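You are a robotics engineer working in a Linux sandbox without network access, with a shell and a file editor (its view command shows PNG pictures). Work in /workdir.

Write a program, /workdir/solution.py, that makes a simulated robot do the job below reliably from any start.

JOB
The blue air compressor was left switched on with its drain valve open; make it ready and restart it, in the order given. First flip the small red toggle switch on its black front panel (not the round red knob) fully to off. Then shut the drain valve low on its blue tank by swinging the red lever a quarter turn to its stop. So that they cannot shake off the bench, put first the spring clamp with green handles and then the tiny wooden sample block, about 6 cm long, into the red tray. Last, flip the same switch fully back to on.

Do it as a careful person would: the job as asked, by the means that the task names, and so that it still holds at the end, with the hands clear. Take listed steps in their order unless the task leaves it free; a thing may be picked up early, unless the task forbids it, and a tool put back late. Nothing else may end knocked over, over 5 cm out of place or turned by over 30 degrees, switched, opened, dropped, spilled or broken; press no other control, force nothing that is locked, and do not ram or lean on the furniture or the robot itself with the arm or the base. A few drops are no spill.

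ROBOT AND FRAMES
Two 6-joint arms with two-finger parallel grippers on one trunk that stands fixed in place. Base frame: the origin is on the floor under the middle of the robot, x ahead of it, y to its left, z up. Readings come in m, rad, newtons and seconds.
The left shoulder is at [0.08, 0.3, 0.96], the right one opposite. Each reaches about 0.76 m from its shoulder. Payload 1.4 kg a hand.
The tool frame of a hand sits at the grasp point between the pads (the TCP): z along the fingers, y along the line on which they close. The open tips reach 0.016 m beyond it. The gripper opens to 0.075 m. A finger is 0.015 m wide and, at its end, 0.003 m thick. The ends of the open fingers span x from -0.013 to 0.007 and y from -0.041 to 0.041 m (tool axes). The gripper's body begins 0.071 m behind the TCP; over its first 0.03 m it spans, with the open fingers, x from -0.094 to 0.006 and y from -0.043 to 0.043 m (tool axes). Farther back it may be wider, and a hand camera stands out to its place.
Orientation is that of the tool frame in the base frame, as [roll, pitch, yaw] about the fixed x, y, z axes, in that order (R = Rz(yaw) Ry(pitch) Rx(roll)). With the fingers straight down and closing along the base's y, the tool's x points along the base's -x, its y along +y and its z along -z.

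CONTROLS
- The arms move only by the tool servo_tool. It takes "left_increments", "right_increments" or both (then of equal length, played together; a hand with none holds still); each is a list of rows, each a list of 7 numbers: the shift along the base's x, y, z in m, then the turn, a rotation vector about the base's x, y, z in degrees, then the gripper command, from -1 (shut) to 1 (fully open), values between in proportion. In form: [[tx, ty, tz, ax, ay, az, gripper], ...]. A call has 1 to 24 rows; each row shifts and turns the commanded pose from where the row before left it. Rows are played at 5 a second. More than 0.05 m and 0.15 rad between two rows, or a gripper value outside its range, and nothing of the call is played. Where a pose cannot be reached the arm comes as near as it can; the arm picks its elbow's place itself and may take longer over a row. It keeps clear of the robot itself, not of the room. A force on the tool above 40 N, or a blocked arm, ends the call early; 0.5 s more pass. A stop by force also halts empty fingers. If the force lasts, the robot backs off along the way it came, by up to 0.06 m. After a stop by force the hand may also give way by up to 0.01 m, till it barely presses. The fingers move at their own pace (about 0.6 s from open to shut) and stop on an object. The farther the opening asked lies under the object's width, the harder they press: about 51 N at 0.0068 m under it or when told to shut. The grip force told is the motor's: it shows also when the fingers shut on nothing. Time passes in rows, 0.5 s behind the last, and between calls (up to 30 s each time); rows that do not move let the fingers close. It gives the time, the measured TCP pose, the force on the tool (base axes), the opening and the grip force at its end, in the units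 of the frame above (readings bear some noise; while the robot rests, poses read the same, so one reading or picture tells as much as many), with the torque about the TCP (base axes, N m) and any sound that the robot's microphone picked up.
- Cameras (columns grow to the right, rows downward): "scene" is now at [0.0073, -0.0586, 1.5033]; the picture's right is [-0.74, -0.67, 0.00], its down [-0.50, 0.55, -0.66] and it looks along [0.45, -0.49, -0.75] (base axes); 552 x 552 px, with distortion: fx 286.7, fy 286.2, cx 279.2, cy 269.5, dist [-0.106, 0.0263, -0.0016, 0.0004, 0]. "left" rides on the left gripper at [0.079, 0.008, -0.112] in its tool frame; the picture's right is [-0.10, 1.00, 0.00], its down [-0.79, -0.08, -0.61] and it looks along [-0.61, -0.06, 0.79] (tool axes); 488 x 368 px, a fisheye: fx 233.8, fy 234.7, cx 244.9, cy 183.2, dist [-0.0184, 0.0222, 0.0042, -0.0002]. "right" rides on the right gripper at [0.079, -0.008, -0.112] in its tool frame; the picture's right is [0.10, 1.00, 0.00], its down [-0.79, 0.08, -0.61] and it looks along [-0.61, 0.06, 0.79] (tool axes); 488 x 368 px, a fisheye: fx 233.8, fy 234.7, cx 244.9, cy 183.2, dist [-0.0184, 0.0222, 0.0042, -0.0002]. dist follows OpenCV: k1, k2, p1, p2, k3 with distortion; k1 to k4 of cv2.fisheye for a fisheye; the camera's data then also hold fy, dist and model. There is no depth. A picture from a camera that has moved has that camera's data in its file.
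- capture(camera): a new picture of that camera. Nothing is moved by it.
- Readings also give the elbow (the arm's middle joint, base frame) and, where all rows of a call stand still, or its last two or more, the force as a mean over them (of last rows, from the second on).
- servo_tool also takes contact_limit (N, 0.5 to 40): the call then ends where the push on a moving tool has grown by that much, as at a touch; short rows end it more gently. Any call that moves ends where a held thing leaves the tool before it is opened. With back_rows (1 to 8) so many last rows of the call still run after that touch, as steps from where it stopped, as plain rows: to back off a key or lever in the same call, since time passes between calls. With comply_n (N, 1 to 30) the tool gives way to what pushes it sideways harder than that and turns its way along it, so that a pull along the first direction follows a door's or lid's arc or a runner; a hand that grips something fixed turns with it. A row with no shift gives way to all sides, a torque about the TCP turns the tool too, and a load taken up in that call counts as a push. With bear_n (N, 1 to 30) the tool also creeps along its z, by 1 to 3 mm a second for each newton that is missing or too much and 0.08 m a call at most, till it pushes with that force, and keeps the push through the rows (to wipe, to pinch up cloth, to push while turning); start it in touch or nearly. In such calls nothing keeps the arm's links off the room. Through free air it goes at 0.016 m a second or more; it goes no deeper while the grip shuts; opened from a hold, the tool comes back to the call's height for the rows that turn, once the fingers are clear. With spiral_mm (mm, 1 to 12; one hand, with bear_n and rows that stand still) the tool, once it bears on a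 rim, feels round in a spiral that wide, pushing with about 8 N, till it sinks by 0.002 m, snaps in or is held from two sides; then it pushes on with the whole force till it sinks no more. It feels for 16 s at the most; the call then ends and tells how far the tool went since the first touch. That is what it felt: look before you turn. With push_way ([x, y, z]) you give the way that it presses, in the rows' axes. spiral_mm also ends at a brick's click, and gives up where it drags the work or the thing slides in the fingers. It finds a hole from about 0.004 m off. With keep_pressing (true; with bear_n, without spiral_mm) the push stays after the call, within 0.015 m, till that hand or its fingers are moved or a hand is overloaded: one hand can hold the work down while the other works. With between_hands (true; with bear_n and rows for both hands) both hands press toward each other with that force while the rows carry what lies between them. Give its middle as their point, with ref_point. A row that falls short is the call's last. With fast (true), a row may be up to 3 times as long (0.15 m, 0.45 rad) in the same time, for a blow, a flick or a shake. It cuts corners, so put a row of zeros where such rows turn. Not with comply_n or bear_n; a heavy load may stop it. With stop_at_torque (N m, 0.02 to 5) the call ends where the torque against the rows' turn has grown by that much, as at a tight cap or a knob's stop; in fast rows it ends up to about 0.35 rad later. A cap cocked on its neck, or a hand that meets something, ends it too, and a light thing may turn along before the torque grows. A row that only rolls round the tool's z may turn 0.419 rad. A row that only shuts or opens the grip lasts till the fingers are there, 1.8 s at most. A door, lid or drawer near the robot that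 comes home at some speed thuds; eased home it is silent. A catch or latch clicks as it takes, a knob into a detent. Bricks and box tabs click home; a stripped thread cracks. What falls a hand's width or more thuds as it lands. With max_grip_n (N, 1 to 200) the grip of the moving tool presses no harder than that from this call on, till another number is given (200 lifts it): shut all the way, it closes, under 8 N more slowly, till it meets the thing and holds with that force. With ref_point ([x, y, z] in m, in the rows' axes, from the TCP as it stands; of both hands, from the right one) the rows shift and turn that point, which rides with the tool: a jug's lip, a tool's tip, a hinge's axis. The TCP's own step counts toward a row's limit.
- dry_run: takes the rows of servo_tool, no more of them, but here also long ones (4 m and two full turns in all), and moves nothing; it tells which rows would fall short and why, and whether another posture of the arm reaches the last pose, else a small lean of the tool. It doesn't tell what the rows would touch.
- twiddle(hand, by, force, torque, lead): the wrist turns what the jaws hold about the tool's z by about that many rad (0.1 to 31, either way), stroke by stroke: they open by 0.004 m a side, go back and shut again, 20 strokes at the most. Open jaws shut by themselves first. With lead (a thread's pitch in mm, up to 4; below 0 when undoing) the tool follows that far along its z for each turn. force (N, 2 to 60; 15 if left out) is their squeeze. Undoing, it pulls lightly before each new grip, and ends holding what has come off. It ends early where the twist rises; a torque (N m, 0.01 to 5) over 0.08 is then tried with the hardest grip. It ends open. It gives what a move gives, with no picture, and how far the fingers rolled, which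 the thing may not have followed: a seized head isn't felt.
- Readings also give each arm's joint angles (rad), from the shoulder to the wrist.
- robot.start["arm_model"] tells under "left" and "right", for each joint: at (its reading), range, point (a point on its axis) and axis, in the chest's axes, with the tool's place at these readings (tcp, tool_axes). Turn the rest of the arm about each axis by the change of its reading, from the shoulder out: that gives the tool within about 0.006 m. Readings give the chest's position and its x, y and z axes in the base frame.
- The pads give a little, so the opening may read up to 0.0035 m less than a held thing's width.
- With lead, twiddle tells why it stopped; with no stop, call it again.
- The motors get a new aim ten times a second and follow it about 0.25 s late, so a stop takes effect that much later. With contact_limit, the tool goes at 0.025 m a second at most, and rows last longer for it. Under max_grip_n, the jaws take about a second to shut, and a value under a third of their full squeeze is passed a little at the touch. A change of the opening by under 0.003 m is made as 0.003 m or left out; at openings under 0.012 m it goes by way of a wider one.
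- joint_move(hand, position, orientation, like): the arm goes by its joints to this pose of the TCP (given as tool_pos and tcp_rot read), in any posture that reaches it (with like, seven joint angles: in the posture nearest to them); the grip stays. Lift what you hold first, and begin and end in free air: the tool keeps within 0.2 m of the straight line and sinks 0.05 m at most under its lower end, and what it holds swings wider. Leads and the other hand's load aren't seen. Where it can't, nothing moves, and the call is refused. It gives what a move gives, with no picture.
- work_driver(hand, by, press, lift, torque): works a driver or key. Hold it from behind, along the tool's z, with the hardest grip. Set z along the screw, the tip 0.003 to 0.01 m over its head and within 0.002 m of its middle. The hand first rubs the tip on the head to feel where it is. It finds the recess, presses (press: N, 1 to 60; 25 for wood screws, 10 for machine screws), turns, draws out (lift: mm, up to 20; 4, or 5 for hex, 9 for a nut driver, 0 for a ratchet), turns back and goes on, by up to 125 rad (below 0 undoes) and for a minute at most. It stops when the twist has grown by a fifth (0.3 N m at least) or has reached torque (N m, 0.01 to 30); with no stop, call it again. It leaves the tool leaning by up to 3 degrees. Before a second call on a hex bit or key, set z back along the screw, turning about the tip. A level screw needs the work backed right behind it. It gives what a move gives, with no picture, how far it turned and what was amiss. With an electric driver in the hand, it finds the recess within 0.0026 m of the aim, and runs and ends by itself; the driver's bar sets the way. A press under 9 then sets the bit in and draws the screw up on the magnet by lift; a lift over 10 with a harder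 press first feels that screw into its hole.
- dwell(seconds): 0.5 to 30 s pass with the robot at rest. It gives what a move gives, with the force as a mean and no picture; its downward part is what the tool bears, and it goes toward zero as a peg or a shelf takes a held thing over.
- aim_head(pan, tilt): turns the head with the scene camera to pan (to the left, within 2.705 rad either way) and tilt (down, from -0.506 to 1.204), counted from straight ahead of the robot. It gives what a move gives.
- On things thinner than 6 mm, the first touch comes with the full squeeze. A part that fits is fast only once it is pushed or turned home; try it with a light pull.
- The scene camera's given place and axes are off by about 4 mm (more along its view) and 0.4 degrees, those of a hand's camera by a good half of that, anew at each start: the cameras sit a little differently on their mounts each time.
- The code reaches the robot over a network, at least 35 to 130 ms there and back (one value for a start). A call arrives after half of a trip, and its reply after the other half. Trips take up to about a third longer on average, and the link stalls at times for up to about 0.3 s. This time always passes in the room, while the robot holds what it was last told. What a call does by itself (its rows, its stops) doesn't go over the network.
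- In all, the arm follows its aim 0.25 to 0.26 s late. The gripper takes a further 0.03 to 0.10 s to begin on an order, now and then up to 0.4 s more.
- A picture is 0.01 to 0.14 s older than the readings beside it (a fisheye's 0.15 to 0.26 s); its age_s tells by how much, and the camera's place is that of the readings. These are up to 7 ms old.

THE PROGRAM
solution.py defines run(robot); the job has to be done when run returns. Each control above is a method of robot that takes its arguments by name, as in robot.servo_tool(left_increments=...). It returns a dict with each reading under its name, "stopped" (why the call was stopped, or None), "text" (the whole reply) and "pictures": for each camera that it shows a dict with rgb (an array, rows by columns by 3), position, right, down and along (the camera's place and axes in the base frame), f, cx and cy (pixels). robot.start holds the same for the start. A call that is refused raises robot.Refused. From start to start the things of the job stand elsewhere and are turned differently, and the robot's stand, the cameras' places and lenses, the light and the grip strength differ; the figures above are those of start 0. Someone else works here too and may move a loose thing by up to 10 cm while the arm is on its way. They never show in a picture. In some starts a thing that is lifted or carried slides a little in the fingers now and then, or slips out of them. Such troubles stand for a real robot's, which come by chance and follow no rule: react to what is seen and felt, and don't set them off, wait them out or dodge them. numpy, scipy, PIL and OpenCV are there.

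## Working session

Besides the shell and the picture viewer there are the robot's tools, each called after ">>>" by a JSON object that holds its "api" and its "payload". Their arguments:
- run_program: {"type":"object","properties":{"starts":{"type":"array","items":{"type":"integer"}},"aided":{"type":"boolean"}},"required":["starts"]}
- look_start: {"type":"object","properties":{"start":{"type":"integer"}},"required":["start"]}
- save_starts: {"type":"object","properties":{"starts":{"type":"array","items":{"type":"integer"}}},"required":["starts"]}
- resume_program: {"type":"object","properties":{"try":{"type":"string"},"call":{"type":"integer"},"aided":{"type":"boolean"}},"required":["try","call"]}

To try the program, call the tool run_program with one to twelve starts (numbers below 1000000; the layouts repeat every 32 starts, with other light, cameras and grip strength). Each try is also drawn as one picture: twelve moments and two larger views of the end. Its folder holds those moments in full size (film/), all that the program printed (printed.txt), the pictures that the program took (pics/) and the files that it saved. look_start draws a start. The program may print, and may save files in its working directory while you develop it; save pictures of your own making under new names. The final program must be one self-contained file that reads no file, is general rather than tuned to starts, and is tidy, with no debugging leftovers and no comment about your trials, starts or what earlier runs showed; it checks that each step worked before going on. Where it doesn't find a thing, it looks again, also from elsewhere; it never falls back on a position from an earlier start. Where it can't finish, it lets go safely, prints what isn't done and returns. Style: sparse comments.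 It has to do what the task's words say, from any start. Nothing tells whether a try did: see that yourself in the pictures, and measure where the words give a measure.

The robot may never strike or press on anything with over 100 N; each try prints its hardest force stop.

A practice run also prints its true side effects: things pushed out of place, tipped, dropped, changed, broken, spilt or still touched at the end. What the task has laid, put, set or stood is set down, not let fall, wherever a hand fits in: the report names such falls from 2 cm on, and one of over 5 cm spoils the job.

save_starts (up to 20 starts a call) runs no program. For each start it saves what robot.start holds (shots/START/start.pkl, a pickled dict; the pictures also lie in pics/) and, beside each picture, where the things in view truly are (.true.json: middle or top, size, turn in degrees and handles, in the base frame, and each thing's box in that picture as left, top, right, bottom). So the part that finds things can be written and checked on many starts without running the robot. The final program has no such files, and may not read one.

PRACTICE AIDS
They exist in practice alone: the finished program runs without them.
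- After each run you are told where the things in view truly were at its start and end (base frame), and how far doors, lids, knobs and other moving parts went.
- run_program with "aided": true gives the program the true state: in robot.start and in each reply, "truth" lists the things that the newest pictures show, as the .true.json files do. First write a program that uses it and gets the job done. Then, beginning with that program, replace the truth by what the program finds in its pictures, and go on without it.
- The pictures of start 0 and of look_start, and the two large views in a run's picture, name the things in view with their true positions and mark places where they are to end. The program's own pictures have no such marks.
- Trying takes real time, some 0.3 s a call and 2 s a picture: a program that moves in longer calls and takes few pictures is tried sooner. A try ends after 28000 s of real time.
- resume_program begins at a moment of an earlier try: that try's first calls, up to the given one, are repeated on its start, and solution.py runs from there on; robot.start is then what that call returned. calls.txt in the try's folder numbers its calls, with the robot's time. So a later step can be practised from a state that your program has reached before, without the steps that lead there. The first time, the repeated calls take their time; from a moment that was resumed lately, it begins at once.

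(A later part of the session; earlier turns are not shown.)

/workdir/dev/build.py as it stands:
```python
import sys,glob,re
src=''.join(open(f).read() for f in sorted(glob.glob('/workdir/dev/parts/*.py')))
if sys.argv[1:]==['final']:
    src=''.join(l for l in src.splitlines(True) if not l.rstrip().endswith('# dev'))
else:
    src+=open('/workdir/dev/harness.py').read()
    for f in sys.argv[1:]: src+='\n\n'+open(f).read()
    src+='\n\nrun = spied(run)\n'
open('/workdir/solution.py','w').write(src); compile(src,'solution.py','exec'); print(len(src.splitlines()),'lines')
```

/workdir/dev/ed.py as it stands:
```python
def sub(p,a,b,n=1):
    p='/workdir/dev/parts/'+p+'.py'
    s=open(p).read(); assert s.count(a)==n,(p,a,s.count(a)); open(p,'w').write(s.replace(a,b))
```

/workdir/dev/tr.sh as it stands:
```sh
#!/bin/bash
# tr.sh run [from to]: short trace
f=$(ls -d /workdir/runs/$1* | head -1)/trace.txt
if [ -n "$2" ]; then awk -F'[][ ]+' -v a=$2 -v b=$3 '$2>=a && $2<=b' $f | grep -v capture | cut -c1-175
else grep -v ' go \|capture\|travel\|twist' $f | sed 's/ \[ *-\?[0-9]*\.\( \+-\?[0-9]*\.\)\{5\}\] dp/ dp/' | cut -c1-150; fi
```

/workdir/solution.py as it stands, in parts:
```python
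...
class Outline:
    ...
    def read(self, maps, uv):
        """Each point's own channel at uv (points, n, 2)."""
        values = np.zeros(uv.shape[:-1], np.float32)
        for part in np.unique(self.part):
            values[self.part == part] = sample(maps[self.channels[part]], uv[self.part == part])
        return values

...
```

```bash
cd /workdir; cat dev/parts/30_vision.py
```

```text
# Vision: shapes are laid over a picture and moved until their outlines sit on colour edges.

class View:
    """A picture with its camera. `hidden` marks the pixels that cannot show the bench."""

    def __init__(self, picture):
        self.rgb = picture['rgb']
        self.p = np.array(picture['position'], float)
        self.R = Rotation.from_matrix(np.array([picture[k] for k in ('right', 'down', 'along')]).T).as_matrix()
        self.f, self.c = np.array([picture['f'], picture['fy']]), np.array([picture['cx'], picture['cy']])
        self.k, self.fisheye = np.array(picture['dist'], float), picture['model'] == 'fisheye'
        self.hidden = np.zeros(self.rgb.shape[:2], np.uint8)
        self.maps = colour_maps(self.rgb)
        if self.fisheye:
            v, u = np.indices(self.hidden.shape)
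            radius = np.hypot(u - self.c[0], v - self.c[1]).astype(int)
            lit = np.bincount(radius.ravel(), self.rgb.max(2).ravel()) / np.maximum(np.bincount(radius.ravel()), 1)
            self.hidden[radius > np.nonzero(lit > 25)[0].max(initial=0) - 10] = 1

    def project(self, points):
        Q, k = (points - self.p) @ self.R, self.k
        if self.fisheye:
            r = np.hypot(Q[..., 0], Q[..., 1]) + 1e-12
            t = np.minimum(np.arctan2(r, Q[..., 2]), 1.7)
            return Q[..., :2] * (t * np.polyval([*k[::-1], 1], t * t) / r)[..., None] * self.f + self.c
        x, y = np.moveaxis(Q[..., :2] / np.maximum(Q[..., 2:], 1e-3), -1, 0)
        r2 = np.minimum(x * x + y * y, 4.0)
        g = 1 + r2 * (k[0] + r2 * (k[1] + r2 * k[4]))
        return np.stack([x * g + 2 * k[2] * x * y + k[3] * (r2 + 2 * x * x),
                         y * g + k[2] * (r2 + 2 * y * y) + 2 * k[3] * x * y], -1) * self.f + self.c

    def moved(self, p, R):
        view = copy.copy(self)
        view.p, view.R = p, R
        return view

    def cover(self, mask, points, margin):
        uv = np.clip(self.project(points), -3000, 3000).astype(np.int32)
        hull = cv2.convexHull(uv)
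        cv2.fillConvexPoly(mask, hull, 1)
        cv2.polylines(mask, [hull], True, 1, 2 * margin + 1)

    def without(self, parts, margin):
        """The same view with these convex parts hidden."""
        view = copy.copy(self)
        view.hidden = self.hidden.copy()
        for corners in parts:
            view.cover(view.hidden, corners, margin)
        return view

    def onto_level(self, points, z):
        ray = points - self.p
        return (self.p + ray * ((z - self.p[2]) / np.minimum(ray[..., 2], -1e-6))[..., None])[..., :2]


def colour_maps(rgb):
    """Channels scaled so that a step of 1 is a clear edge of the thing they are named for."""
    r, g, b = np.moveaxis(cv2.GaussianBlur(rgb.astype(np.float32), (0, 0), 0.7), -1, 0)
    total = r + g + b + 30
    light = np.log(total)
    return {'red': np.clip(np.minimum(r - 2 * g + b, r - b) / total, 0, None) / 0.11,
            'rosy': np.clip((r - g) / (np.ptp([r, g, b], axis=0) + 40), 0, None) / 0.22,
            'green': np.clip(np.minimum(g - r, g - b) / total + 0.06, 0, None) / 0.06,
            'blue': np.clip(np.minimum(b - r, 2 * (g - r)) / total + 0.04, 0, None) / 0.12,
            'bright': light / 0.5, 'shade': -light / 0.2, 'dark': -np.log(r + 15) / 0.25,
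            'pale': np.log((b + 10) / (r + 10) ** 0.7) / 0.1, 'glare': (b > 240).astype(np.float32),
            'brown': np.log((r + 10) / (g + 10)) / 0.05, 'black': -np.log(np.maximum(r, b) + 15) / 0.3}


def sample(image, uv, outside=0.0):
    flat = uv.reshape(-1, uv.shape[-2], 2).astype(np.float32)
    return cv2.remap(image, flat[..., 0], flat[..., 1], cv2.INTER_LINEAR, borderValue=outside).reshape(uv.shape[:-1])


def inside(polygon, points):
    edge = np.roll(polygon, -1, 0) - polygon
    rel = points[:, None] - polygon
    return (edge[:, 0] * rel[..., 1] - edge[:, 1] * rel[..., 0] > 0).all(1)


def facing(rays, down):
    """Axes (right, down, along) of a pinhole camera that looks into the middle of these rays."""
    along = (rays / np.linalg.norm(rays, axis=1, keepdims=True)).sum(0)
    right = np.cross(down, along)
    axes = np.stack([right, np.cross(along, right), along], -1)
    return axes / np.linalg.norm(axes, axis=0)


def flattened(rays, axes):
    rays = rays @ axes
    return rays[:, :2] / np.maximum(rays[:, 2:], 1e-3)


class Outline:
    """Points along the silhouettes of a shape's parts, each a mix of two corners."""

    def __init__(self, view, shape, step):
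        corners = np.vstack([c for _, c in shape])
        rays, uv = corners - view.p, view.project(corners)
        pieces, fronts, first = [], [], 0
        for part, (channel, own) in enumerate(shape):
            axes = facing(own - view.p, view.R[:, 1])
            a = first + cv2.convexHull(flattened(own - view.p, axes).astype(np.float32), returnPoints=False)[:, 0]
            b, first = np.roll(a, -1), first + len(own)
            ends = np.r_[0, np.cumsum(np.linalg.norm(uv[a] - uv[b], axis=1) + 1e-6)]
            n = int(np.clip(ends[-1] / step, 12, 120))
            at = (np.arange(n) + 0.5) * ends[-1] / n
            k = np.searchsorted(ends, at) - 1
            t = (at - ends[k]) / np.diff(ends)[k]
            points = rays[a[k]] + t[:, None] * (rays[b[k]] - rays[a[k]])
            points += 0.02 * (points - rays[a].mean(0)) * (1 if channel != 'shade' else -1)
            keep = np.full(n, channel is not None)
            for front, its_axes in fronts:
                keep &= ~inside(front, flattened(points, its_axes))
            fronts.append((flattened(rays[a], axes), axes))
            pieces.append((np.full(n, part)[keep], a[k][keep], b[k][keep], t[keep]))
        self.part, self.a, self.b, self.t = map(np.concatenate, zip(*pieces))
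        self.channels = [channel for channel, _ in shape]

    def points(self, shape, ahead=0.0):
        corners = np.vstack([c for _, c in shape])
        return corners[self.a] + (self.t + ahead)[:, None] * (corners[self.b] - corners[self.a])

    def drawn(self, shape, project):
        """Places and outward normals."""
        uv = project(self.points(shape))
        d = project(self.points(shape, 0.01)) - uv
        return uv, np.stack([d[:, 1], -d[:, 0]], -1) / (np.linalg.norm(d, axis=1, keepdims=True) + 1e-12)

    def read(self, maps, uv):
        """Each point's own channel at uv (points, n, 2)."""
        values = np.zeros(uv.shape[:-1], np.float32)
        for part in np.unique(self.part):
            values[self.part == part] = sample(maps[self.channels[part]], uv[self.part == part])
        return values

    def contrast(self, maps, hidden, uv, normal, gap):
        """How clear the edge is (-1 to 1) and whether it is in sight, at uv (points, n, 2)."""
        inner, outer = uv - gap * normal[:, None], uv + gap * normal[:, None]
        seen = sample(hidden.astype(np.float32), uv, 1.0) < 0.01
        return np.clip(self.read(maps, inner) - self.read(maps, outer), -1, 1) * seen, seen


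def at_pose(shape, pose):
    return [(channel, placed(corners, pose)) for channel, corners in shape]


def blurred(maps, shape, sigma):
    return {c: cv2.GaussianBlur(maps[c], (0, 0), sigma) for c, _ in shape if c}


def grid(reach, step):
    line = np.arange(-int(reach / step), int(reach / step) + 1) * step
    return np.stack(np.meshgrid(line, line), -1).reshape(-1, 2).astype(float)


def match(view, shape):
    """Per part: the mean clearness of its outline in sight, and the share of the outline that is in sight."""
    outline = Outline(view, shape, 3)
    uv, normal = outline.drawn(shape, view.project)
    value, seen = outline.contrast(view.maps, view.hidden, uv[:, None], normal, 2.0)
    total, count, sight = (np.bincount(outline.part, w, len(shape)) for w in (value[:, 0], None, seen[:, 0]))
    return total / np.maximum(sight, 1), sight / np.maximum(count, 1)


def likeness(view, shape, least_sight, in_glare=0.0):
    """How well a shape fits all round: half its outline's mean clearness, half that of the worst stretch."""
    outline = Outline(view, shape, 1.5)
    uv, normal = outline.drawn(shape, view.project)
    slack = 0.0012 * view.f[0] / np.linalg.norm(shape[0][1].mean(0) - view.p)
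    probes = uv[:, None] + np.linspace(-slack, slack, 5)[:, None] * normal[:, None]
    value, seen = outline.contrast(view.maps, view.hidden, probes, normal, 2.0)
    seen = seen.all(1)
    if seen.mean() < least_sight:
        return 0.0
    value = np.where(sample(view.maps['glare'], uv - 2 * normal) > 0.5, np.maximum(value.max(1), in_glare), value.max(1))[seen]
    window = np.ones(len(value) * len(shape) // 7 + 1)
    return (value.mean() + np.convolve(np.tile(value, 2), window / len(window), 'valid').min()) / 2


def refine(model, x, mean, sigma, reaches=(7, 5, 3, 2)):
    """Fits x to the edges nearby; model(x) gives (view, shape), and x has a prior (mean, sigma)."""
    x, mean, sigma = (np.array(v, float) for v in (x, mean, sigma))
    for reach in reaches:
        view, shape = model(x)
        outline = Outline(view, shape, 3)
        uv, normal = outline.drawn(shape, view.project)
        along = np.arange(-reach, reach + 0.1, 0.5)
        probes = uv[:, None] + along[:, None] * normal[:, None]
        drop = outline.read(view.maps, probes - normal[:, None]) - outline.read(view.maps, probes + normal[:, None])
        best = np.clip((drop * np.exp(-0.5 * (along / reach) ** 2)).argmax(1), 1, len(along) - 2)
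        before, peak, after = (drop[np.arange(len(uv)), best + i] for i in (-1, 0, 1))
        offset = along[best] + np.clip(0.25 * (before - after) / np.minimum(before - 2 * peak + after, -1e-6), -0.5, 0.5)
        weight = np.clip(peak / 0.5 - 0.3, 0, 1) * (sample(view.hidden.astype(np.float32), probes, 1.0).max(1) < 0.01)
        J = np.zeros((len(uv), len(x)))
        for i, nudge in enumerate(np.eye(len(x)) * 1e-4):
            moved_view, moved = model(x + nudge)
            J[:, i] = ((moved_view.project(outline.points(moved)) - uv) * normal).sum(1) / 1e-4
        step = np.zeros(len(x))
        for scale in (reach, reach / 2, reach / 3, reach / 3):
            w = weight * 0.2 / (1 + ((offset - J @ step) / scale) ** 2) ** 2
            step = np.linalg.solve(J.T @ (w[:, None] * J) + np.diag(sigma ** -2), J.T @ (w * offset) + (mean - x) / sigma ** 2)
        x = x + step
    return x


def search(view, shape, centre, reach, yaws, cell=0.09, pixel=0.003, keep=3):
    """Likely poses (x, y, yaw) of a shape on the bench within `reach` of `centre`, best first."""
    corners = np.vstack([c for _, c in shape])
    level = BENCH + corners[:, 2].mean()
    n = int((reach + cell + 2 * np.abs(corners[:, :2]).max()) / pixel)
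    floor = grid(n, 1) * pixel + centre
    source = view.project(np.c_[floor, np.full(len(floor), level)]).reshape(2 * n + 1, -1, 2)
    maps = blurred({c: sample(view.maps[c], source) for c, _ in shape if c}, shape, 0.8)
    hidden = sample(view.hidden.astype(np.float32), source, 1.0)
    tiles = 2 * int(np.ceil(reach / (2 * cell) - 0.5)) + 1
    shifts, found = grid(reach / tiles / pixel + 0.5, 1), []
    for middle in centre + grid(tiles // 2, 1) * 2 * reach / tiles:
        for yaw in yaws:
            posed = at_pose(shape, (*middle, yaw))
            outline = Outline(view, posed, 0.008 * view.f[0] / np.linalg.norm(np.r_[middle, level] - view.p))
            uv, normal = outline.drawn(posed, lambda P: (view.onto_level(P, level) - centre) / pixel + n)
            value, seen = outline.contrast(maps, hidden, uv[:, None] + shifts, -normal, 1.3)
            score = value.sum(0) / np.maximum(seen.sum(0), 0.8 * len(uv))
            found.append((score.max(), (*(middle + shifts[score.argmax()] * pixel), yaw)))
    poses = []
    for _, pose in sorted(found, reverse=True):
        if len(poses) < keep and all(np.hypot(pose[0] - p[0], pose[1] - p[1]) > 0.02 or
                                     abs(wrap(pose[2] - p[2])) > 0.6 for p in poses):
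            poses.append(np.array(pose))
    return poses


def align(views, error, doubt, shape):
    """The joint error with which a shape of known place roughly covers its image; views(error) gives the View."""
    view, shifts, best = views(error), grid(54, 3), (-np.inf,)
    maps = blurred(view.maps, shape, 2.0)
    for roll, ahead in itertools.product((-4 * DEG, 0, 4 * DEG), (-0.015, 0, 0.015)):
        trial = view.moved(view.p + ahead * view.R[:, 2], view.R @ rot(2, roll))
        outline = Outline(trial, shape, 5)
        uv, normal = outline.drawn(shape, trial.project)
        value = outline.contrast(maps, view.hidden, uv[:, None] + shifts, normal, 3.0)[0]
        k = value.mean(0).argmax()
        if value[:, k].mean() > best[0]:
            clear = value[:, k] > 0.3
            best = value[:, k].mean(), outline.points(shape)[clear], uv[clear] + shifts[k]
    _, points, uv = best
    return least_squares(lambda x: np.r_[0.1 * (views(x).project(points) - uv).ravel(), (x - error) / doubt],
                         error, x_scale=0.01).x


def redness(view, shape, part):
    """Sum over a part's image of how far it is red rather than not."""
    mask = np.zeros_like(view.hidden)
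    view.cover(mask, shape[part][1], 0)
    return (np.minimum(view.maps['red'][(mask > 0) & (view.hidden == 0)], 1) - 0.5).sum()


def woody(view, corners, brightness, most_red):
    """Whether what these corners enclose is mostly of the colour of wood, and so bright against the picture."""
    mask = np.zeros_like(view.hidden)
    view.cover(mask, (3 * corners + corners.mean(0)) / 4, 0)
    face = (mask > 0) & (view.hidden == 0)
    r, g, b = view.rgb[face].T.astype(float)
    bright = r + g + b > brightness * np.percentile(view.rgb[::4, ::4].sum(2)[view.hidden[::4, ::4] == 0], 75)
    return (bright & (r > 0.92 * np.maximum(g, b)) & (view.maps['red'][face] < most_red)).sum() > 0.7 * face.sum() + 4


def rating(view, thing, pose, floor=0.0):
    shape = [(channel, corners + floor * UP) for channel, corners in at_pose(thing.shape, pose)]
    if thing.name != 'block':
        return likeness(view, shape, 0.25 if thing is TRAY and view.fisheye else 0.55)
    (_, top), (_, body) = shape
    if not (woody(view, top, 0.6, 0.5) and woody(view, body, 0.2, np.inf)):
        return 0.0
    # Where glare drowns the edges of the top, the shaded sides have to tell.
    return likeness(view, shape[:1], 0.55, 0.8 * match(view, shape)[0][1])


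def candidates(view, thing, centre, reach, cell):
    yaws = np.arange(0, thing.period, 10 * DEG)
    return [pose for n in sorted({thing.known_by, len(thing.shape)})
            for pose in search(view, thing.shape[:n], centre, reach, yaws, cell, thing.pixel, 8 if reach > 0.2 else 5)]


def fitted(view, shape, pose):
    return refine(lambda x: (view, at_pose(shape, x)), pose, pose, (0.05, 0.05, 0.5), (4, 3, 2, 2))


def bench_edge(view, pose):
    """Where the bench ends in front of the compressor, in its frame: at the first long step from light to dark."""
    ahead = np.arange(-0.25, -0.7, -0.004)
    uv = view.project(placed(box(ahead, np.arange(-0.45, 0.45, 0.01), (0,)), pose)).reshape(len(ahead), -1, 2)
    light, seen = sample(view.maps['bright'], uv), sample(view.hidden.astype(np.float32), uv, 1.0) < 0.01
    seen = seen[:-3] & seen[3:]
    drop = (np.clip(light[:-3] - light[3:], -0.25, 0.25) * seen).sum(1) / np.maximum(seen.sum(1), 20)
    return min(ahead[:-3][drop > 0.16][:1], default=-0.7) - 0.015


def find_compressor(view, shape):
    """Its pose, looked for around the bluest spots of the picture, or None."""
    floor = grid(1.2, 0.02)
    blue = cv2.GaussianBlur(np.minimum(view.maps['blue'], 1) * (view.hidden == 0), (0, 0), 5)
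    blue = sample(blue, view.project(np.c_[floor, np.full(len(floor), BENCH + TANK_Z)]))
    for _ in range(4):
        seed = floor[blue.argmax()]
        blue[np.linalg.norm(floor - seed, axis=1) < 0.2] = 0
        yaws = np.arctan2(seed[1], seed[0]) + np.arange(-56, 57, 8) * DEG
        poses = search(view, shape, seed * (1 - 0.08 / max(np.hypot(*seed), 0.1)), 0.13, yaws, 0.05, 0.005, 3)
        for pose in (fitted(view, shape, pose) for pose in poses):
            clear, sight = match(view, at_pose(shape, pose))
            if clear @ sight > 4.3:
                return pose
    return None
```

```bash
cd /workdir; dev/tr.sh 032_start183 14 34 | cut -c1-170; dev/tr.sh 032_start183 55 132 | grep -v " go \|twist" | cut -c1-170; dev/tr.sh 032_start174 70 80 | cut -c1-150
```

```text
[ 14  38.1] panel left [ 6.  6. -2. 41.  4. 67.] dp [  3.   3. -16.] angles [28.4 89.1] true 23.9 90.0 [1.  1.  0.8 1.  1.  0.4 0.6] [0.9 1. ]
[ 15  39.5]   go l 0 [-0.1  1.1  0.4] 0.3 deg moved [ 16.  39. -91.  20.  24. -68.] lag [  3.  20. -11.  -2.   5.  -5.]
[ 17  40.6] panel left [ 4.  5. -1. 41.  5. 70.] dp [  2.   1. -16.] angles [28.7 89.7] true 23.9 90.0 [1.  1.  0.7 1.  0.  0.7 0.6] [1. 1.]
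[ 18  41.9]   go l 0 [-0.2  0.3 -0.3] 0.2 deg moved [  6.  26. -45.  15.   4.  -8.] lag [  4.  18. -12.   1.   8.  -1.]
[ 19  43.1]   go l 0 [ 0.1 -0.7 -0.4] 0.3 deg moved [  5.  27. -49.  17.  12.   3.] lag [  3.  16. -11.   5.   3.   3.]
[ 20  45.1]   go l 0 [-0.2 -0.3 -0.3] 0.3 deg moved [  16.  108. -208.   98.   14.   -0.] lag [  3.  16. -15.  14.   1.   3.]
[ 21  46.1]   go l 0 [0.7 1.2 0.9] 0.2 deg moved [ 2. -1. -8. 16. -4. -2.] lag [  1.  17. -11.   7.  -5.   5.]
[ 22  47.0]    ! servo_tool {'stopped in row 1 (left hand)': 'the force on the tool passed its limit at 43 N (the readings are from after the stop); the commanded pose is
[ 22  47.0] STOPPED stopped in row 1 (left hand): the force on the tool passed its limit at 43 N (the readings are from after the stop); the commanded pose is now the mea
[ 22  47.0] pinched 0.0073 force [-8.2  3.5  0.6]
[ 23  48.0]   twist -0.013 width 0.007 lag [ 1. 16. 11. -8.  7. 22.] [-8.7  3.9  1.2]
[ 24  49.0]   twist -0.005 width 0.007 lag [-0. 14. -9.  3.  1. 24.] [-6.8  3.4  0.6]
[ 26  50.8]    ! servo_tool {'heard': 'click'} None
[ 27  51.9]   go l 0 [ 1.   1.2 -0.3] 0.4 deg moved [ -1. -28.  65. -40.   1.   9.] lag [ -7. -16.  10.  -3. -24. -35.]
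[ 28  53.5] pressed [ -3.  36.  21.  90. -17. -16.] [1.  0.2 2.6]
[ 30  56.7]   go l 0 [1.5 2.5 1.4] 1.2 deg moved [ -27. -178.  380. -203.  -19.   24.] lag [-12.  -8.   6. -11. -36. -32.]
[ 32  58.8]   go l 0 [-0.6 -0.8 -1. ] 0.7 deg moved [ -31. -140.  -22.  333.  -91. -170.] lag [ -2. -15.  -8.   5.  -2.  -5.]
[ 34  59.9] panel left [ 7.  5.  1. 41.  6. 64.] dp [  3.   3. -17.] angles [-25.4  88.6] true -24.0 90.0 [1.  1.  1.  1.  1.  0.6 0.6] [1. 1.]
[ 34  59.9] stroke valve right from 89: cost 4.48 ypr [  -5.   12. -106.] sw 1 lead 73 turn 57 open 0.072 gaps [ 3. 11.  8.]
[ 34  59.9]  travel left 4 cost 0.27 margin 0.015
[ 58  98.0] panel right [ 11.  -4.  -0.  -7.   6. -56.] dp [-2.  7.  6.] angles [-22.9  77.5] true -24.0 77.7 [0.9 1.  0.9 0.9 1.  0.4 0.4] [1. 1.]
[ 58  98.0] stroke valve left from 78: cost 4.09 ypr [ -10.   10. -100.] sw 0 lead 69 turn 34 open 0.072 gaps [ 4. 14. 11.]
[ 58  98.0]  travel right 3 cost 1.69 margin 0.000
[ 60 107.5]  travel left 3 cost 0.62 margin 0.004
[ 64 115.9] panel left [11.  4. -5. 55. 27. 64.] dp [  1.   2. -17.] angles [-26.3  77.2] true -24.0 77.7 [1.  1.  0.9 0.9 0.9 0.7 0.6] [1. 1.]
[ 67 118.4] panel left [ 8.  4. -4. 55. 26. 62.] dp [ -0.   1. -17.] angles [-28.3  77. ] true -24.0 77.7 [1.  1.  1.  0.6 0.9 0.8 0.5] [1. 1.]
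[ 72 125.5] pinched 0.0527 force [-8.8  4.5  0.5]
[ 84 138.5] panel left [ 7.  3. -1. 55. 23. 62.] dp [ -1.   1. -18.] angles [-26.5  45.3] true -24.0 45.8 [1.  1.  0.9 0.9 0.9 0.7 0.6] [1. 1.]
[ 84 138.5] stroke valve left from 45: cost 2.75 ypr [-10.  12. -94.] sw 0 lead 43 turn 17 open 0.064 gaps [ 4. 17. 20.]
[ 84 138.5]  travel left 2 cost 0.81 margin 0.000
[ 87 142.7] panel left [ 9.  6. -0. 43. 13. 64.] dp [  0.   4. -17.] angles [-27.4  45. ] true -24.0 45.8 [1.  1.  0.9 1.  0.9 0.7 0.6] [1. 1.]
[ 91 146.4] panel left [ 5.  6.  2. 45. 19. 65.] dp [ -2.   1. -19.] angles [-31.3  44. ] true -24.0 45.8 [0.9 1.  1.  0.6 0.8 0.8 0.5] [1. 1.]
[ 99 156.8] pinched 0.0149 force [-4.9  2.5  0.8]
[108 166.3] panel left [ 4.  2.  1. 55. 13. 60.] dp [ -2.   1. -17.] angles [-26.6   0.7] true -24.0 -0.0 [1.  1.  0.9 0.9 1.  0.8 0.6] [1.  0.9]
[108 166.3] stroke valve left from 1: cost 0.79 ypr [-15.  16. -94.] sw 0 lead 1 turn 11 open 0.036 gaps [ 6. 15. 24.]
[108 166.3]  travel left 2 cost 0.75 margin 0.002
[111 169.3] panel left [ 3. -0. -0. 58. 13. 60.] dp [ -3.   2. -16.] angles [-25.8   0.3] true -24.0 -0.0 [1.  1.  0.9 0.9 1.  0.7 0.5] [1. 1.]
[114 171.8] panel left [ 2. -1.  0. 61.  9. 52.] dp [ -4.   1. -17.] angles [-26.    0.2] true -24.0 -0.0 [1.  1.  1.  0.5 0.9 0.7 0.5] [1. 1.]
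[120 179.3] pinched 0.0151 force [ 3.3 -0.8 -0.7]
[128 187.8] panel left [ 0. -2.  1. 67.  9. 52.] dp [ -5.   1. -17.] angles [-25.9  -0. ] true -24.0 -0.0 [1.  1.  1.  0.8 0.9 0.8 0.5] [1. 1.]
[128 187.8]  travel left 3 cost 1.17 margin 0.001
[ 70 106.3] pinched 0.0149 force [-5.9  1.9  0.6]
[ 71 107.3]   twist 0.039 width 0.0149 lag [ -5.   1. -19.  18. -15.  37.] [-10.6   5.3   0. ]
[ 72 108.3]   twist 0.053 width 0.0151 lag [ -6.   6. -15.   3. -17.  54.] [-20.8   9.5   0.3]
[ 73 109.4]   twist 0.115 width 0.0158 lag [ -8.  13. -19.  -5. -19. 121.] [-23.   10.4   0.4]
[ 74 110.6]   twist 0.147 width 0.0174 lag [ -6.  14. -10. -16.  -7. 160.] [-29.6  12.9   2.1]
[ 76 113.0] STOPPED None
[ 77 115.5]   go l 0 [-0.4 -1.2 -2.1] 0.7 deg moved [ -30. -230.  395. -159.  -29.    0.] lag [ -2. -24.  14.  -9.  -6. -16.]
[ 79 117.7]   go l 0 [-0.8 -0.4  0.7] 0.1 deg moved [  32.  -60.  200. -280.  118. -120.] lag [  4. -18.   8.  -6.   5.  -5.]
```

```bash
cd /workdir/dev; cat > e12.py <<'E'
from ed import sub
sub('50_arm', "for attempt in range(5 if within else 1):", "for _ in range(5 if within else 1):")
sub('50_arm', "self.side[0], attempt, np.round", "self.side[0], _, np.round")
E
python e12.py; python build.py final; cd ..; grep -nE "trace|snap|versus|\bnow\(|truth|pickle|open\(|# dev|\.force" solution.py; python -m pyflakes solution.py 2>&1 | head; python - <<'E'
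import ast,re,collections
src=open('/workdir/solution.py').read(); t=ast.parse(src)
words=collections.Counter(re.findall(r'\w+',src))
print('used once:',[n for n in {x.name for x in ast.walk(t) if isinstance(x,(ast.FunctionDef,ast.ClassDef))}|{x.id for x in ast.walk(t) if isinstance(x,ast.Name)}|{x.attr for x in ast.walk(t) if isinstance(x,ast.Attribute) and isinstance(x.ctx,ast.Store)} if words[n]==1 and n not in dir(__builtins__)])
for f in ast.walk(t):
    if isinstance(f,ast.FunctionDef):
        st={x.id for x in ast.walk(f) if isinstance(x,ast.Name) and isinstance(x.ctx,ast.Store)}|{a.arg for a in f.args.args}
        ld={x.id for x in ast.walk(f) if isinstance(x,ast.Name) and isinstance(x.ctx,ast.Load)}
        if st-ld-{'_','self'}: print(f.name,st-ld-{'_','self'})
print(max(map(len,src.splitlines())), sum(len(l)>130 for l in src.splitlines()))
E
grep -n "#" solution.py | cut -c1-170
```

```text
1627 lines
1121:    snaps: bool
1158:    if control.snaps:  # the squeeze draws the paddle in line with the jaws, and it goes the last bit by itself
1209:        if control.snaps and abs(world.angles[control.part] - goal) < control.slack:
1246:        if control.snaps:
1254:        world.angles[control.part] = goal if control.snaps else max(angle - turned, goal)
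1257:        if left < (control.slack if control.snaps or abs(angle - goal) < 0.2 else 0.5 * DEG):
1260:        most_lead = max(most_lead - 0.15 * control.snaps, 0.15)
python3.13: No module named pyflakes
used once: ['run']
134 4
94:# Shapes: lists of (colour channel, corners of a convex part), nearest part first. Heights count from the bench top.
124:# The compressor's frame lies under the middle of its panel, x into it. The switch's angle counts upward,
125:# the lever's from shut (pointing right) to open (upright).
158:    known_by: int  # how many of its parts have edges that can be relied on
159:    period: float  # the turn after which it looks the same
160:    pixel: float  # how finely it is searched for
162:    tip: tuple = ()  # slope, roll and rise of a thing that leans on another
163:    upright: tuple = ()  # that thing as it would lie on its own
187:# The clamp's frame lies at its pivot, x toward the jaws. It is taken by the head or by one handle, so that it stays shut.
211:# After a fall the clamp may stand on its edge, lean on the tray or lie on its rim, and the block may lie on any face.
228:# Vision: shapes are laid over a picture and moved until their outlines sit on colour edges.
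503:    # Where glare drowns the edges of the top, the shaded sides have to tell.
544:# Clearance: a hand is a cloud of points, a thing on the bench a few boxes (x, y, z ranges in its own frame).
559:# Unknown things are taken to be low where the work is done, and tall to either side of it.
639:        self.load, self.origin = [], None  # the parts of a held thing in the tool frame, and where it was taken
642:        self.drag = np.array([-self.FRICTION, self.FRICTION])  # how far each joint trails its aim, either way
759:        # What then lacks in depth is hardly made up, for the tips may be touching.
792:                if self.load:  # what slips out of the fingers has to stay on the bench
863:        self.seen_from = {}  # each arm finds the compressor a few millimetres elsewhere
864:        self.refuted = []  # places where the head camera saw a thing and the hand camera did not
865:        self.failed = {name: [] for name in FORMS}  # poses at which a thing did not come to lie flat
866:        self.mended = dict.fromkeys(FORMS, 0)  # how often a thing in the tray was to be taken up again
1114:# The arms are too soft to push switch or lever over, but they twist well: each is pinched and turned about its axis.
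1120:    slack: float  # how near to an end it must be seen
1124:    points: tuple  # where the handle points at angle 0
1125:    radius: float  # where it is pinched
1126:    size: tuple  # its length and width between the pads
1127:    pad: float  # how far beyond the TCP the pads take it
1128:    lead: float  # how far the jaws may be turned ahead of it
1158:    if control.snaps:  # the squeeze draws the paddle in line with the jaws, and it goes the last bit by itself
1163:    # The handle can swivel between the pads, which lets the fingers keep their heading.
1185:    if best[0] == np.inf and control.pad < 0.01:  # the very tips of the fingers reach a little farther
1196:        if count > 2 and q[2] < 0.33:  # near full stretch the hand does not keep its course
1256:        # A long stroke may end just short of the stop; a short one is turned well past it.
1264:# Carrying: arm, hold and resting place are chosen together by what they cost in clearance and reach.
1386:    if thing.name == 'clamp':  # it has to leave room for the block
1407:        return plan_carry(world, 'clamp', False)  # to make room
1576:    if world.mended[name] > 5:  # it cannot be taken up again, and has to stay as it is
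```

```bash
cd /workdir; cp solution.py dev/final_v1.py
```

```text
(no output)
```

>>> {"api": "run_program", "payload": {"starts": [1010,1011,1012,1013,1014,1015,1016,1017,1018,1019,1020,1021]}}

```text
start 1010: the program ran to its end; ended at 311 s after 181 calls; force stops 0; side effects: none; picture: runs/033_start1010/film.png
truly, at the start (base frame, m): compressor switch middle [0.681, 0.03, 1.064], turned to 24.0 degrees (shut -24.0, open 24.0); tank drain valve middle [0.687, 0.06, 0.951], turned to 90.0 degrees (shut 0.0, open 90.0); spring clamp middle [0.374, 0.169, 0.89], turned 67.0 degrees; reject tray middle [0.508, -0.095, 0.91], turned 90.0 degrees; oak sample middle [0.352, -0.025, 0.889], turned -144.0 degrees; newel block middle [0.48, 0.35, 0.924], turned -10.0 degrees; spring clamp handle middle [0.414, 0.162, 0.89], turned to -0.0 degrees (shut 0.0, open 38.0); nailer trigger middle [0.444, -0.365, 0.906], slid to -0.0 (shut 0.0, open 0.006); brad nailer middle [0.487, -0.345, 0.906], turned 90.0 degrees; nailer safety nose middle [0.39, -0.242, 0.906], slid to -0.0 (shut 0.0, open 0.006); niche back middle [0.38, -0.7, 0.886], turned -93.0 degrees; nailer magazine middle [0.51, -0.251, 0.904], slid to 0.0 (shut 0.0, open 0.11); vise jaw middle [0.27, 0.65, 0.955], slid to 0.0493 (shut 0.0, open 0.1); vise screw middle [0.201, 0.618, 0.888], turned to 3547.5 degrees (shut 0.0, open 7200.0); hinges drawer middle [0.514, 0.443, 0.761], slid to 0.0 (shut 0.0, open 0.328); safety valve ring middle [0.675, 0.22, 1.058], slid to -0.0 (shut 0.0, open 0.008)
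truly, at the end (base frame, m): compressor switch middle [0.681, 0.03, 1.064], turned to 24.0 degrees (shut -24.0, open 24.0); tank drain valve middle [0.688, 0.04, 0.931], turned to -0.0 degrees (shut 0.0, open 90.0); spring clamp middle [0.518, -0.101, 0.894], turned 76.0 degrees; reject tray middle [0.508, -0.095, 0.91], turned 90.0 degrees; oak sample middle [0.489, -0.034, 0.893], turned -91.0 degrees; vise jaw middle [0.27, 0.65, 0.955], slid to 0.0493 (shut 0.0, open 0.1); nailer trigger middle [0.444, -0.365, 0.906], slid to -0.0 (shut 0.0, open 0.006); brad nailer middle [0.487, -0.345, 0.906], turned 90.0 degrees; nailer safety nose middle [0.39, -0.242, 0.906], slid to -0.0 (shut 0.0, open 0.006); nailer magazine middle [0.51, -0.251, 0.904], slid to 0.0 (shut 0.0, open 0.11); vise screw middle [0.201, 0.618, 0.888], turned to 3547.5 degrees (shut 0.0, open 7200.0); newel block middle [0.48, 0.35, 0.924], turned -10.0 degrees; nailer magazine catch middle [0.575, -0.236, 0.906], turned to -0.0 degrees (shut 0.0, open 14.0); niche back middle [0.38, -0.7, 0.886], turned -93.0 degrees; staple gun lever middle [0.581, -0.754, 1.004], turned to -0.0 degrees (shut 0.0, open 24.0); spring clamp handle middle [0.559, -0.102, 0.894], turned to -0.0 degrees (shut 0.0, open 38.0)
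truly, parts that move: compressor switch turns from -24 (shut) to 24 (open) degrees: 24 at the start, -24 to 24 on the way, 24 at the end; tank drain valve turns from 0 (shut) to 90 (open) degrees: 90 at the start, -0 to 90 on the way, -0 at the end; spring clamp handle turns from 0 (shut) to 38 (open) degrees: -0 at the start, -0 to -0 on the way, -0 at the end; nailer trigger slides from 0 (shut) to 6 (open) mm: -0 at the start, -0 to -0 on the way, -0 at the end; nailer safety nose slides from 0 (shut) to 6 (open) mm: -0 at the start, -0 to -0 on the way, -0 at the end; nailer magazine slides from 0 (shut) to 110 (open) mm: 0 at the start, 0 to 0 on the way, 0 at the end; vise jaw slides from 0 (shut) to 100 (open) mm: 49.3 at the start, 49.3 to 49.3 on the way, 49.3 at the end; vise screw turns from 0 (shut) to 7200 (open) degrees: 3547.5 at the start, 3547.5 to 3547.5 on the way, 3547.5 at the end
Done: switch off
Done: drain valve shut
Done: clamp into the tray
Done: block into the tray
Done: switch on

start 1011: the program ran to its end; ended at 323 s after 177 calls; force stops 0; side effects: none; picture: runs/033_start1011/film.png
truly, at the start (base frame, m): compressor switch middle [0.681, -0.02, 1.064], turned to 24.0 degrees (shut -24.0, open 24.0); tank drain valve middle [0.687, 0.01, 0.951], turned to 90.0 degrees (shut 0.0, open 90.0); spring clamp middle [0.456, 0.108, 0.89], turned 47.0 degrees; reject tray middle [0.508, -0.145, 0.91], turned 90.0 degrees; oak sample middle [0.335, -0.146, 0.889], turned -42.0 degrees; newel block middle [0.48, 0.3, 0.924], turned -10.0 degrees; nailer trigger middle [0.444, -0.415, 0.906], slid to -0.0 (shut 0.0, open 0.006); brad nailer middle [0.487, -0.395, 0.906], turned 90.0 degrees; nailer safety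 nose middle [0.39, -0.292, 0.906], slid to -0.0 (shut 0.0, open 0.006); vise jaw middle [0.27, 0.6, 0.955], slid to 0.0493 (shut 0.0, open 0.1); spring clamp handle middle [0.491, 0.087, 0.89], turned to -0.0 degrees (shut 0.0, open 38.0); vise screw middle [0.201, 0.568, 0.888], turned to 3547.5 degrees (shut 0.0, open 7200.0); nailer magazine middle [0.51, -0.301, 0.904], slid to 0.0 (shut 0.0, open 0.11); hinges drawer middle [0.514, 0.393, 0.761], slid to 0.0 (shut 0.0, open 0.328); niche back middle [0.38, -0.75, 0.886], turned -93.0 degrees; safety valve ring middle [0.675, 0.17, 1.058], slid to -0.0 (shut 0.0, open 0.008)
truly, at the end (base frame, m): compressor switch middle [0.681, -0.02, 1.064], turned to 24.0 degrees (shut -24.0, open 24.0); tank drain valve middle [0.688, -0.01, 0.931], turned to -0.0 degrees (shut 0.0, open 90.0); spring clamp middle [0.514, -0.152, 0.894], turned 76.0 degrees; reject tray middle [0.508, -0.145, 0.91], turned 90.0 degrees; oak sample middle [0.478, -0.086, 0.893], turned 105.0 degrees; vise jaw middle [0.27, 0.6, 0.955], slid to 0.0493 (shut 0.0, open 0.1); nailer trigger middle [0.444, -0.415, 0.906], slid to -0.0 (shut 0.0, open 0.006); brad nailer middle [0.487, -0.395, 0.906], turned 90.0 degrees; nailer safety nose middle [0.39, -0.292, 0.906], slid to -0.0 (shut 0.0, open 0.006); vise screw middle [0.201, 0.568, 0.888], turned to 3547.5 degrees (shut 0.0, open 7200.0); newel block middle [0.48, 0.3, 0.924], turned -10.0 degrees; nailer magazine middle [0.51, -0.301, 0.904], slid to 0.0 (shut 0.0, open 0.11); nailer magazine catch middle [0.575, -0.286, 0.906], turned to -0.0 degrees (shut 0.0, open 14.0); niche back middle [0.38, -0.75, 0.886], turned -93.0 degrees; staple gun lever middle [0.581, -0.804, 1.004],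 turned to -0.0 degrees (shut 0.0, open 24.0)
truly, parts that move: compressor switch turns from -24 (shut) to 24 (open) degrees: 24 at the start, -24 to 24 on the way, 24 at the end; tank drain valve turns from 0 (shut) to 90 (open) degrees: 90 at the start, -0 to 90 on the way, -0 at the end; nailer trigger slides from 0 (shut) to 6 (open) mm: -0 at the start, -0 to -0 on the way, -0 at the end; nailer safety nose slides from 0 (shut) to 6 (open) mm: -0 at the start, -0 to -0 on the way, -0 at the end; vise jaw slides from 0 (shut) to 100 (open) mm: 49.3 at the start, 49.3 to 49.3 on the way, 49.3 at the end; spring clamp handle turns from 0 (shut) to 38 (open) degrees: -0 at the start, -0 to -0 on the way, -0 at the end; vise screw turns from 0 (shut) to 7200 (open) degrees: 3547.5 at the start, 3547.5 to 3547.5 on the way, 3547.5 at the end; nailer magazine slides from 0 (shut) to 110 (open) mm: 0 at the start, 0 to 0 on the way, 0 at the end
Done: switch off
Done: drain valve shut
Done: clamp into the tray
Done: block into the tray
Done: switch on

start 1012: the program ran to its end; ended at 304 s after 171 calls; force stops 0; side effects: none; picture: runs/033_start1012/film.png
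truly, at the start (base frame, m): compressor switch middle [0.731, 0.13, 1.064], turned to 24.0 degrees (shut -24.0, open 24.0); tank drain valve middle [0.737, 0.16, 0.951], turned to 90.0 degrees (shut 0.0, open 90.0); spring clamp middle [0.366, 0.176, 0.89], turned -102.0 degrees; reject tray middle [0.558, 0.005, 0.91], turned 90.0 degrees; oak sample middle [0.416, 0.046, 0.889], turned -142.0 degrees; nailer trigger middle [0.494, -0.265, 0.906], slid to -0.0 (shut 0.0, open 0.006); brad nailer middle [0.537, -0.245, 0.906], turned 90.0 degrees; spring clamp handle middle [0.326, 0.175, 0.89], turned to -0.0 degrees (shut 0.0, open 38.0); nailer safety nose middle [0.44, -0.142, 0.906], slid to -0.0 (shut 0.0, open 0.006); newel block middle [0.53, 0.45, 0.924], turned -10.0 degrees; nailer magazine middle [0.56, -0.151, 0.904], slid to 0.0 (shut 0.0, open 0.11); niche back middle [0.43, -0.6, 0.886], turned -93.0 degrees; hinges drawer middle [0.564, 0.543, 0.761], slid to 0.0 (shut 0.0, open 0.328); nailer magazine catch middle [0.625, -0.136, 0.906], turned to -0.0 degrees (shut 0.0, open 14.0); pulls drawer middle [0.564, -0.073, 0.761], slid to 0.0 (shut 0.0, open 0.328)
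truly, at the end (base frame, m): compressor switch middle [0.731, 0.13, 1.064], turned to 24.0 degrees (shut -24.0, open 24.0); tank drain valve middle [0.738, 0.14, 0.931], turned to -0.0 degrees (shut 0.0, open 90.0); spring clamp middle [0.606, 0.022, 0.894], turned -76.0 degrees; reject tray middle [0.559, 0.007, 0.91], turned 90.0 degrees; oak sample middle [0.528, -0.056, 0.893], turned 180.0 degrees; vise jaw middle [0.32, 0.75, 0.955], slid to 0.0493 (shut 0.0, open 0.1); vise screw middle [0.251, 0.718, 0.888], turned to 3547.5 degrees (shut 0.0, open 7200.0); brad nailer middle [0.537, -0.245, 0.906], turned 90.0 degrees; nailer trigger middle [0.494, -0.265, 0.906], slid to -0.0 (shut 0.0, open 0.006); niche back middle [0.43, -0.6, 0.886], turned -93.0 degrees; staple gun lever middle [0.631, -0.654, 1.004], turned to -0.0 degrees (shut 0.0, open 24.0); newel block middle [0.53, 0.45, 0.924], turned -10.0 degrees; nailer safety nose middle [0.44, -0.142, 0.906], slid to -0.0 (shut 0.0, open 0.006); nailer magazine middle [0.56, -0.151, 0.904], slid to 0.0 (shut 0.0, open 0.11); staple gun middle [0.63, -0.658, 0.927], turned -100.0 degrees
truly, parts that move: compressor switch turns from -24 (shut) to 24 (open) degrees: 24 at the start, -24 to 24 on the way, 24 at the end; tank drain valve turns from 0 (shut) to 90 (open) degrees: 90 at the start, -0 to 90 on the way, -0 at the end; nailer trigger slides from 0 (shut) to 6 (open) mm: -0 at the start, -0 to -0 on the way, -0 at the end; spring clamp handle turns from 0 (shut) to 38 (open) degrees: -0 at the start, -0 to -0 on the way, -0 at the end; nailer safety nose slides from 0 (shut) to 6 (open) mm: -0 at the start, -0 to -0 on the way, -0 at the end; nailer magazine slides from 0 (shut) to 110 (open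) mm: 0 at the start, 0 to 0 on the way, 0 at the end; hinges drawer slides from 0 (shut) to 328 (open) mm: 0 at the start, 0 to 0 on the way, 0 at the end; nailer magazine catch turns from 0 (shut) to 14 (open) degrees: -0 at the start, -0 to -0 on the way, -0 at the end
Done: switch off
Done: drain valve shut
Done: clamp into the tray
Done: block into the tray
Done: switch on

start 1013: the program ran to its end; ended at 370 s after 199 calls; force stops 0; side effects: none; picture: runs/033_start1013/film.png
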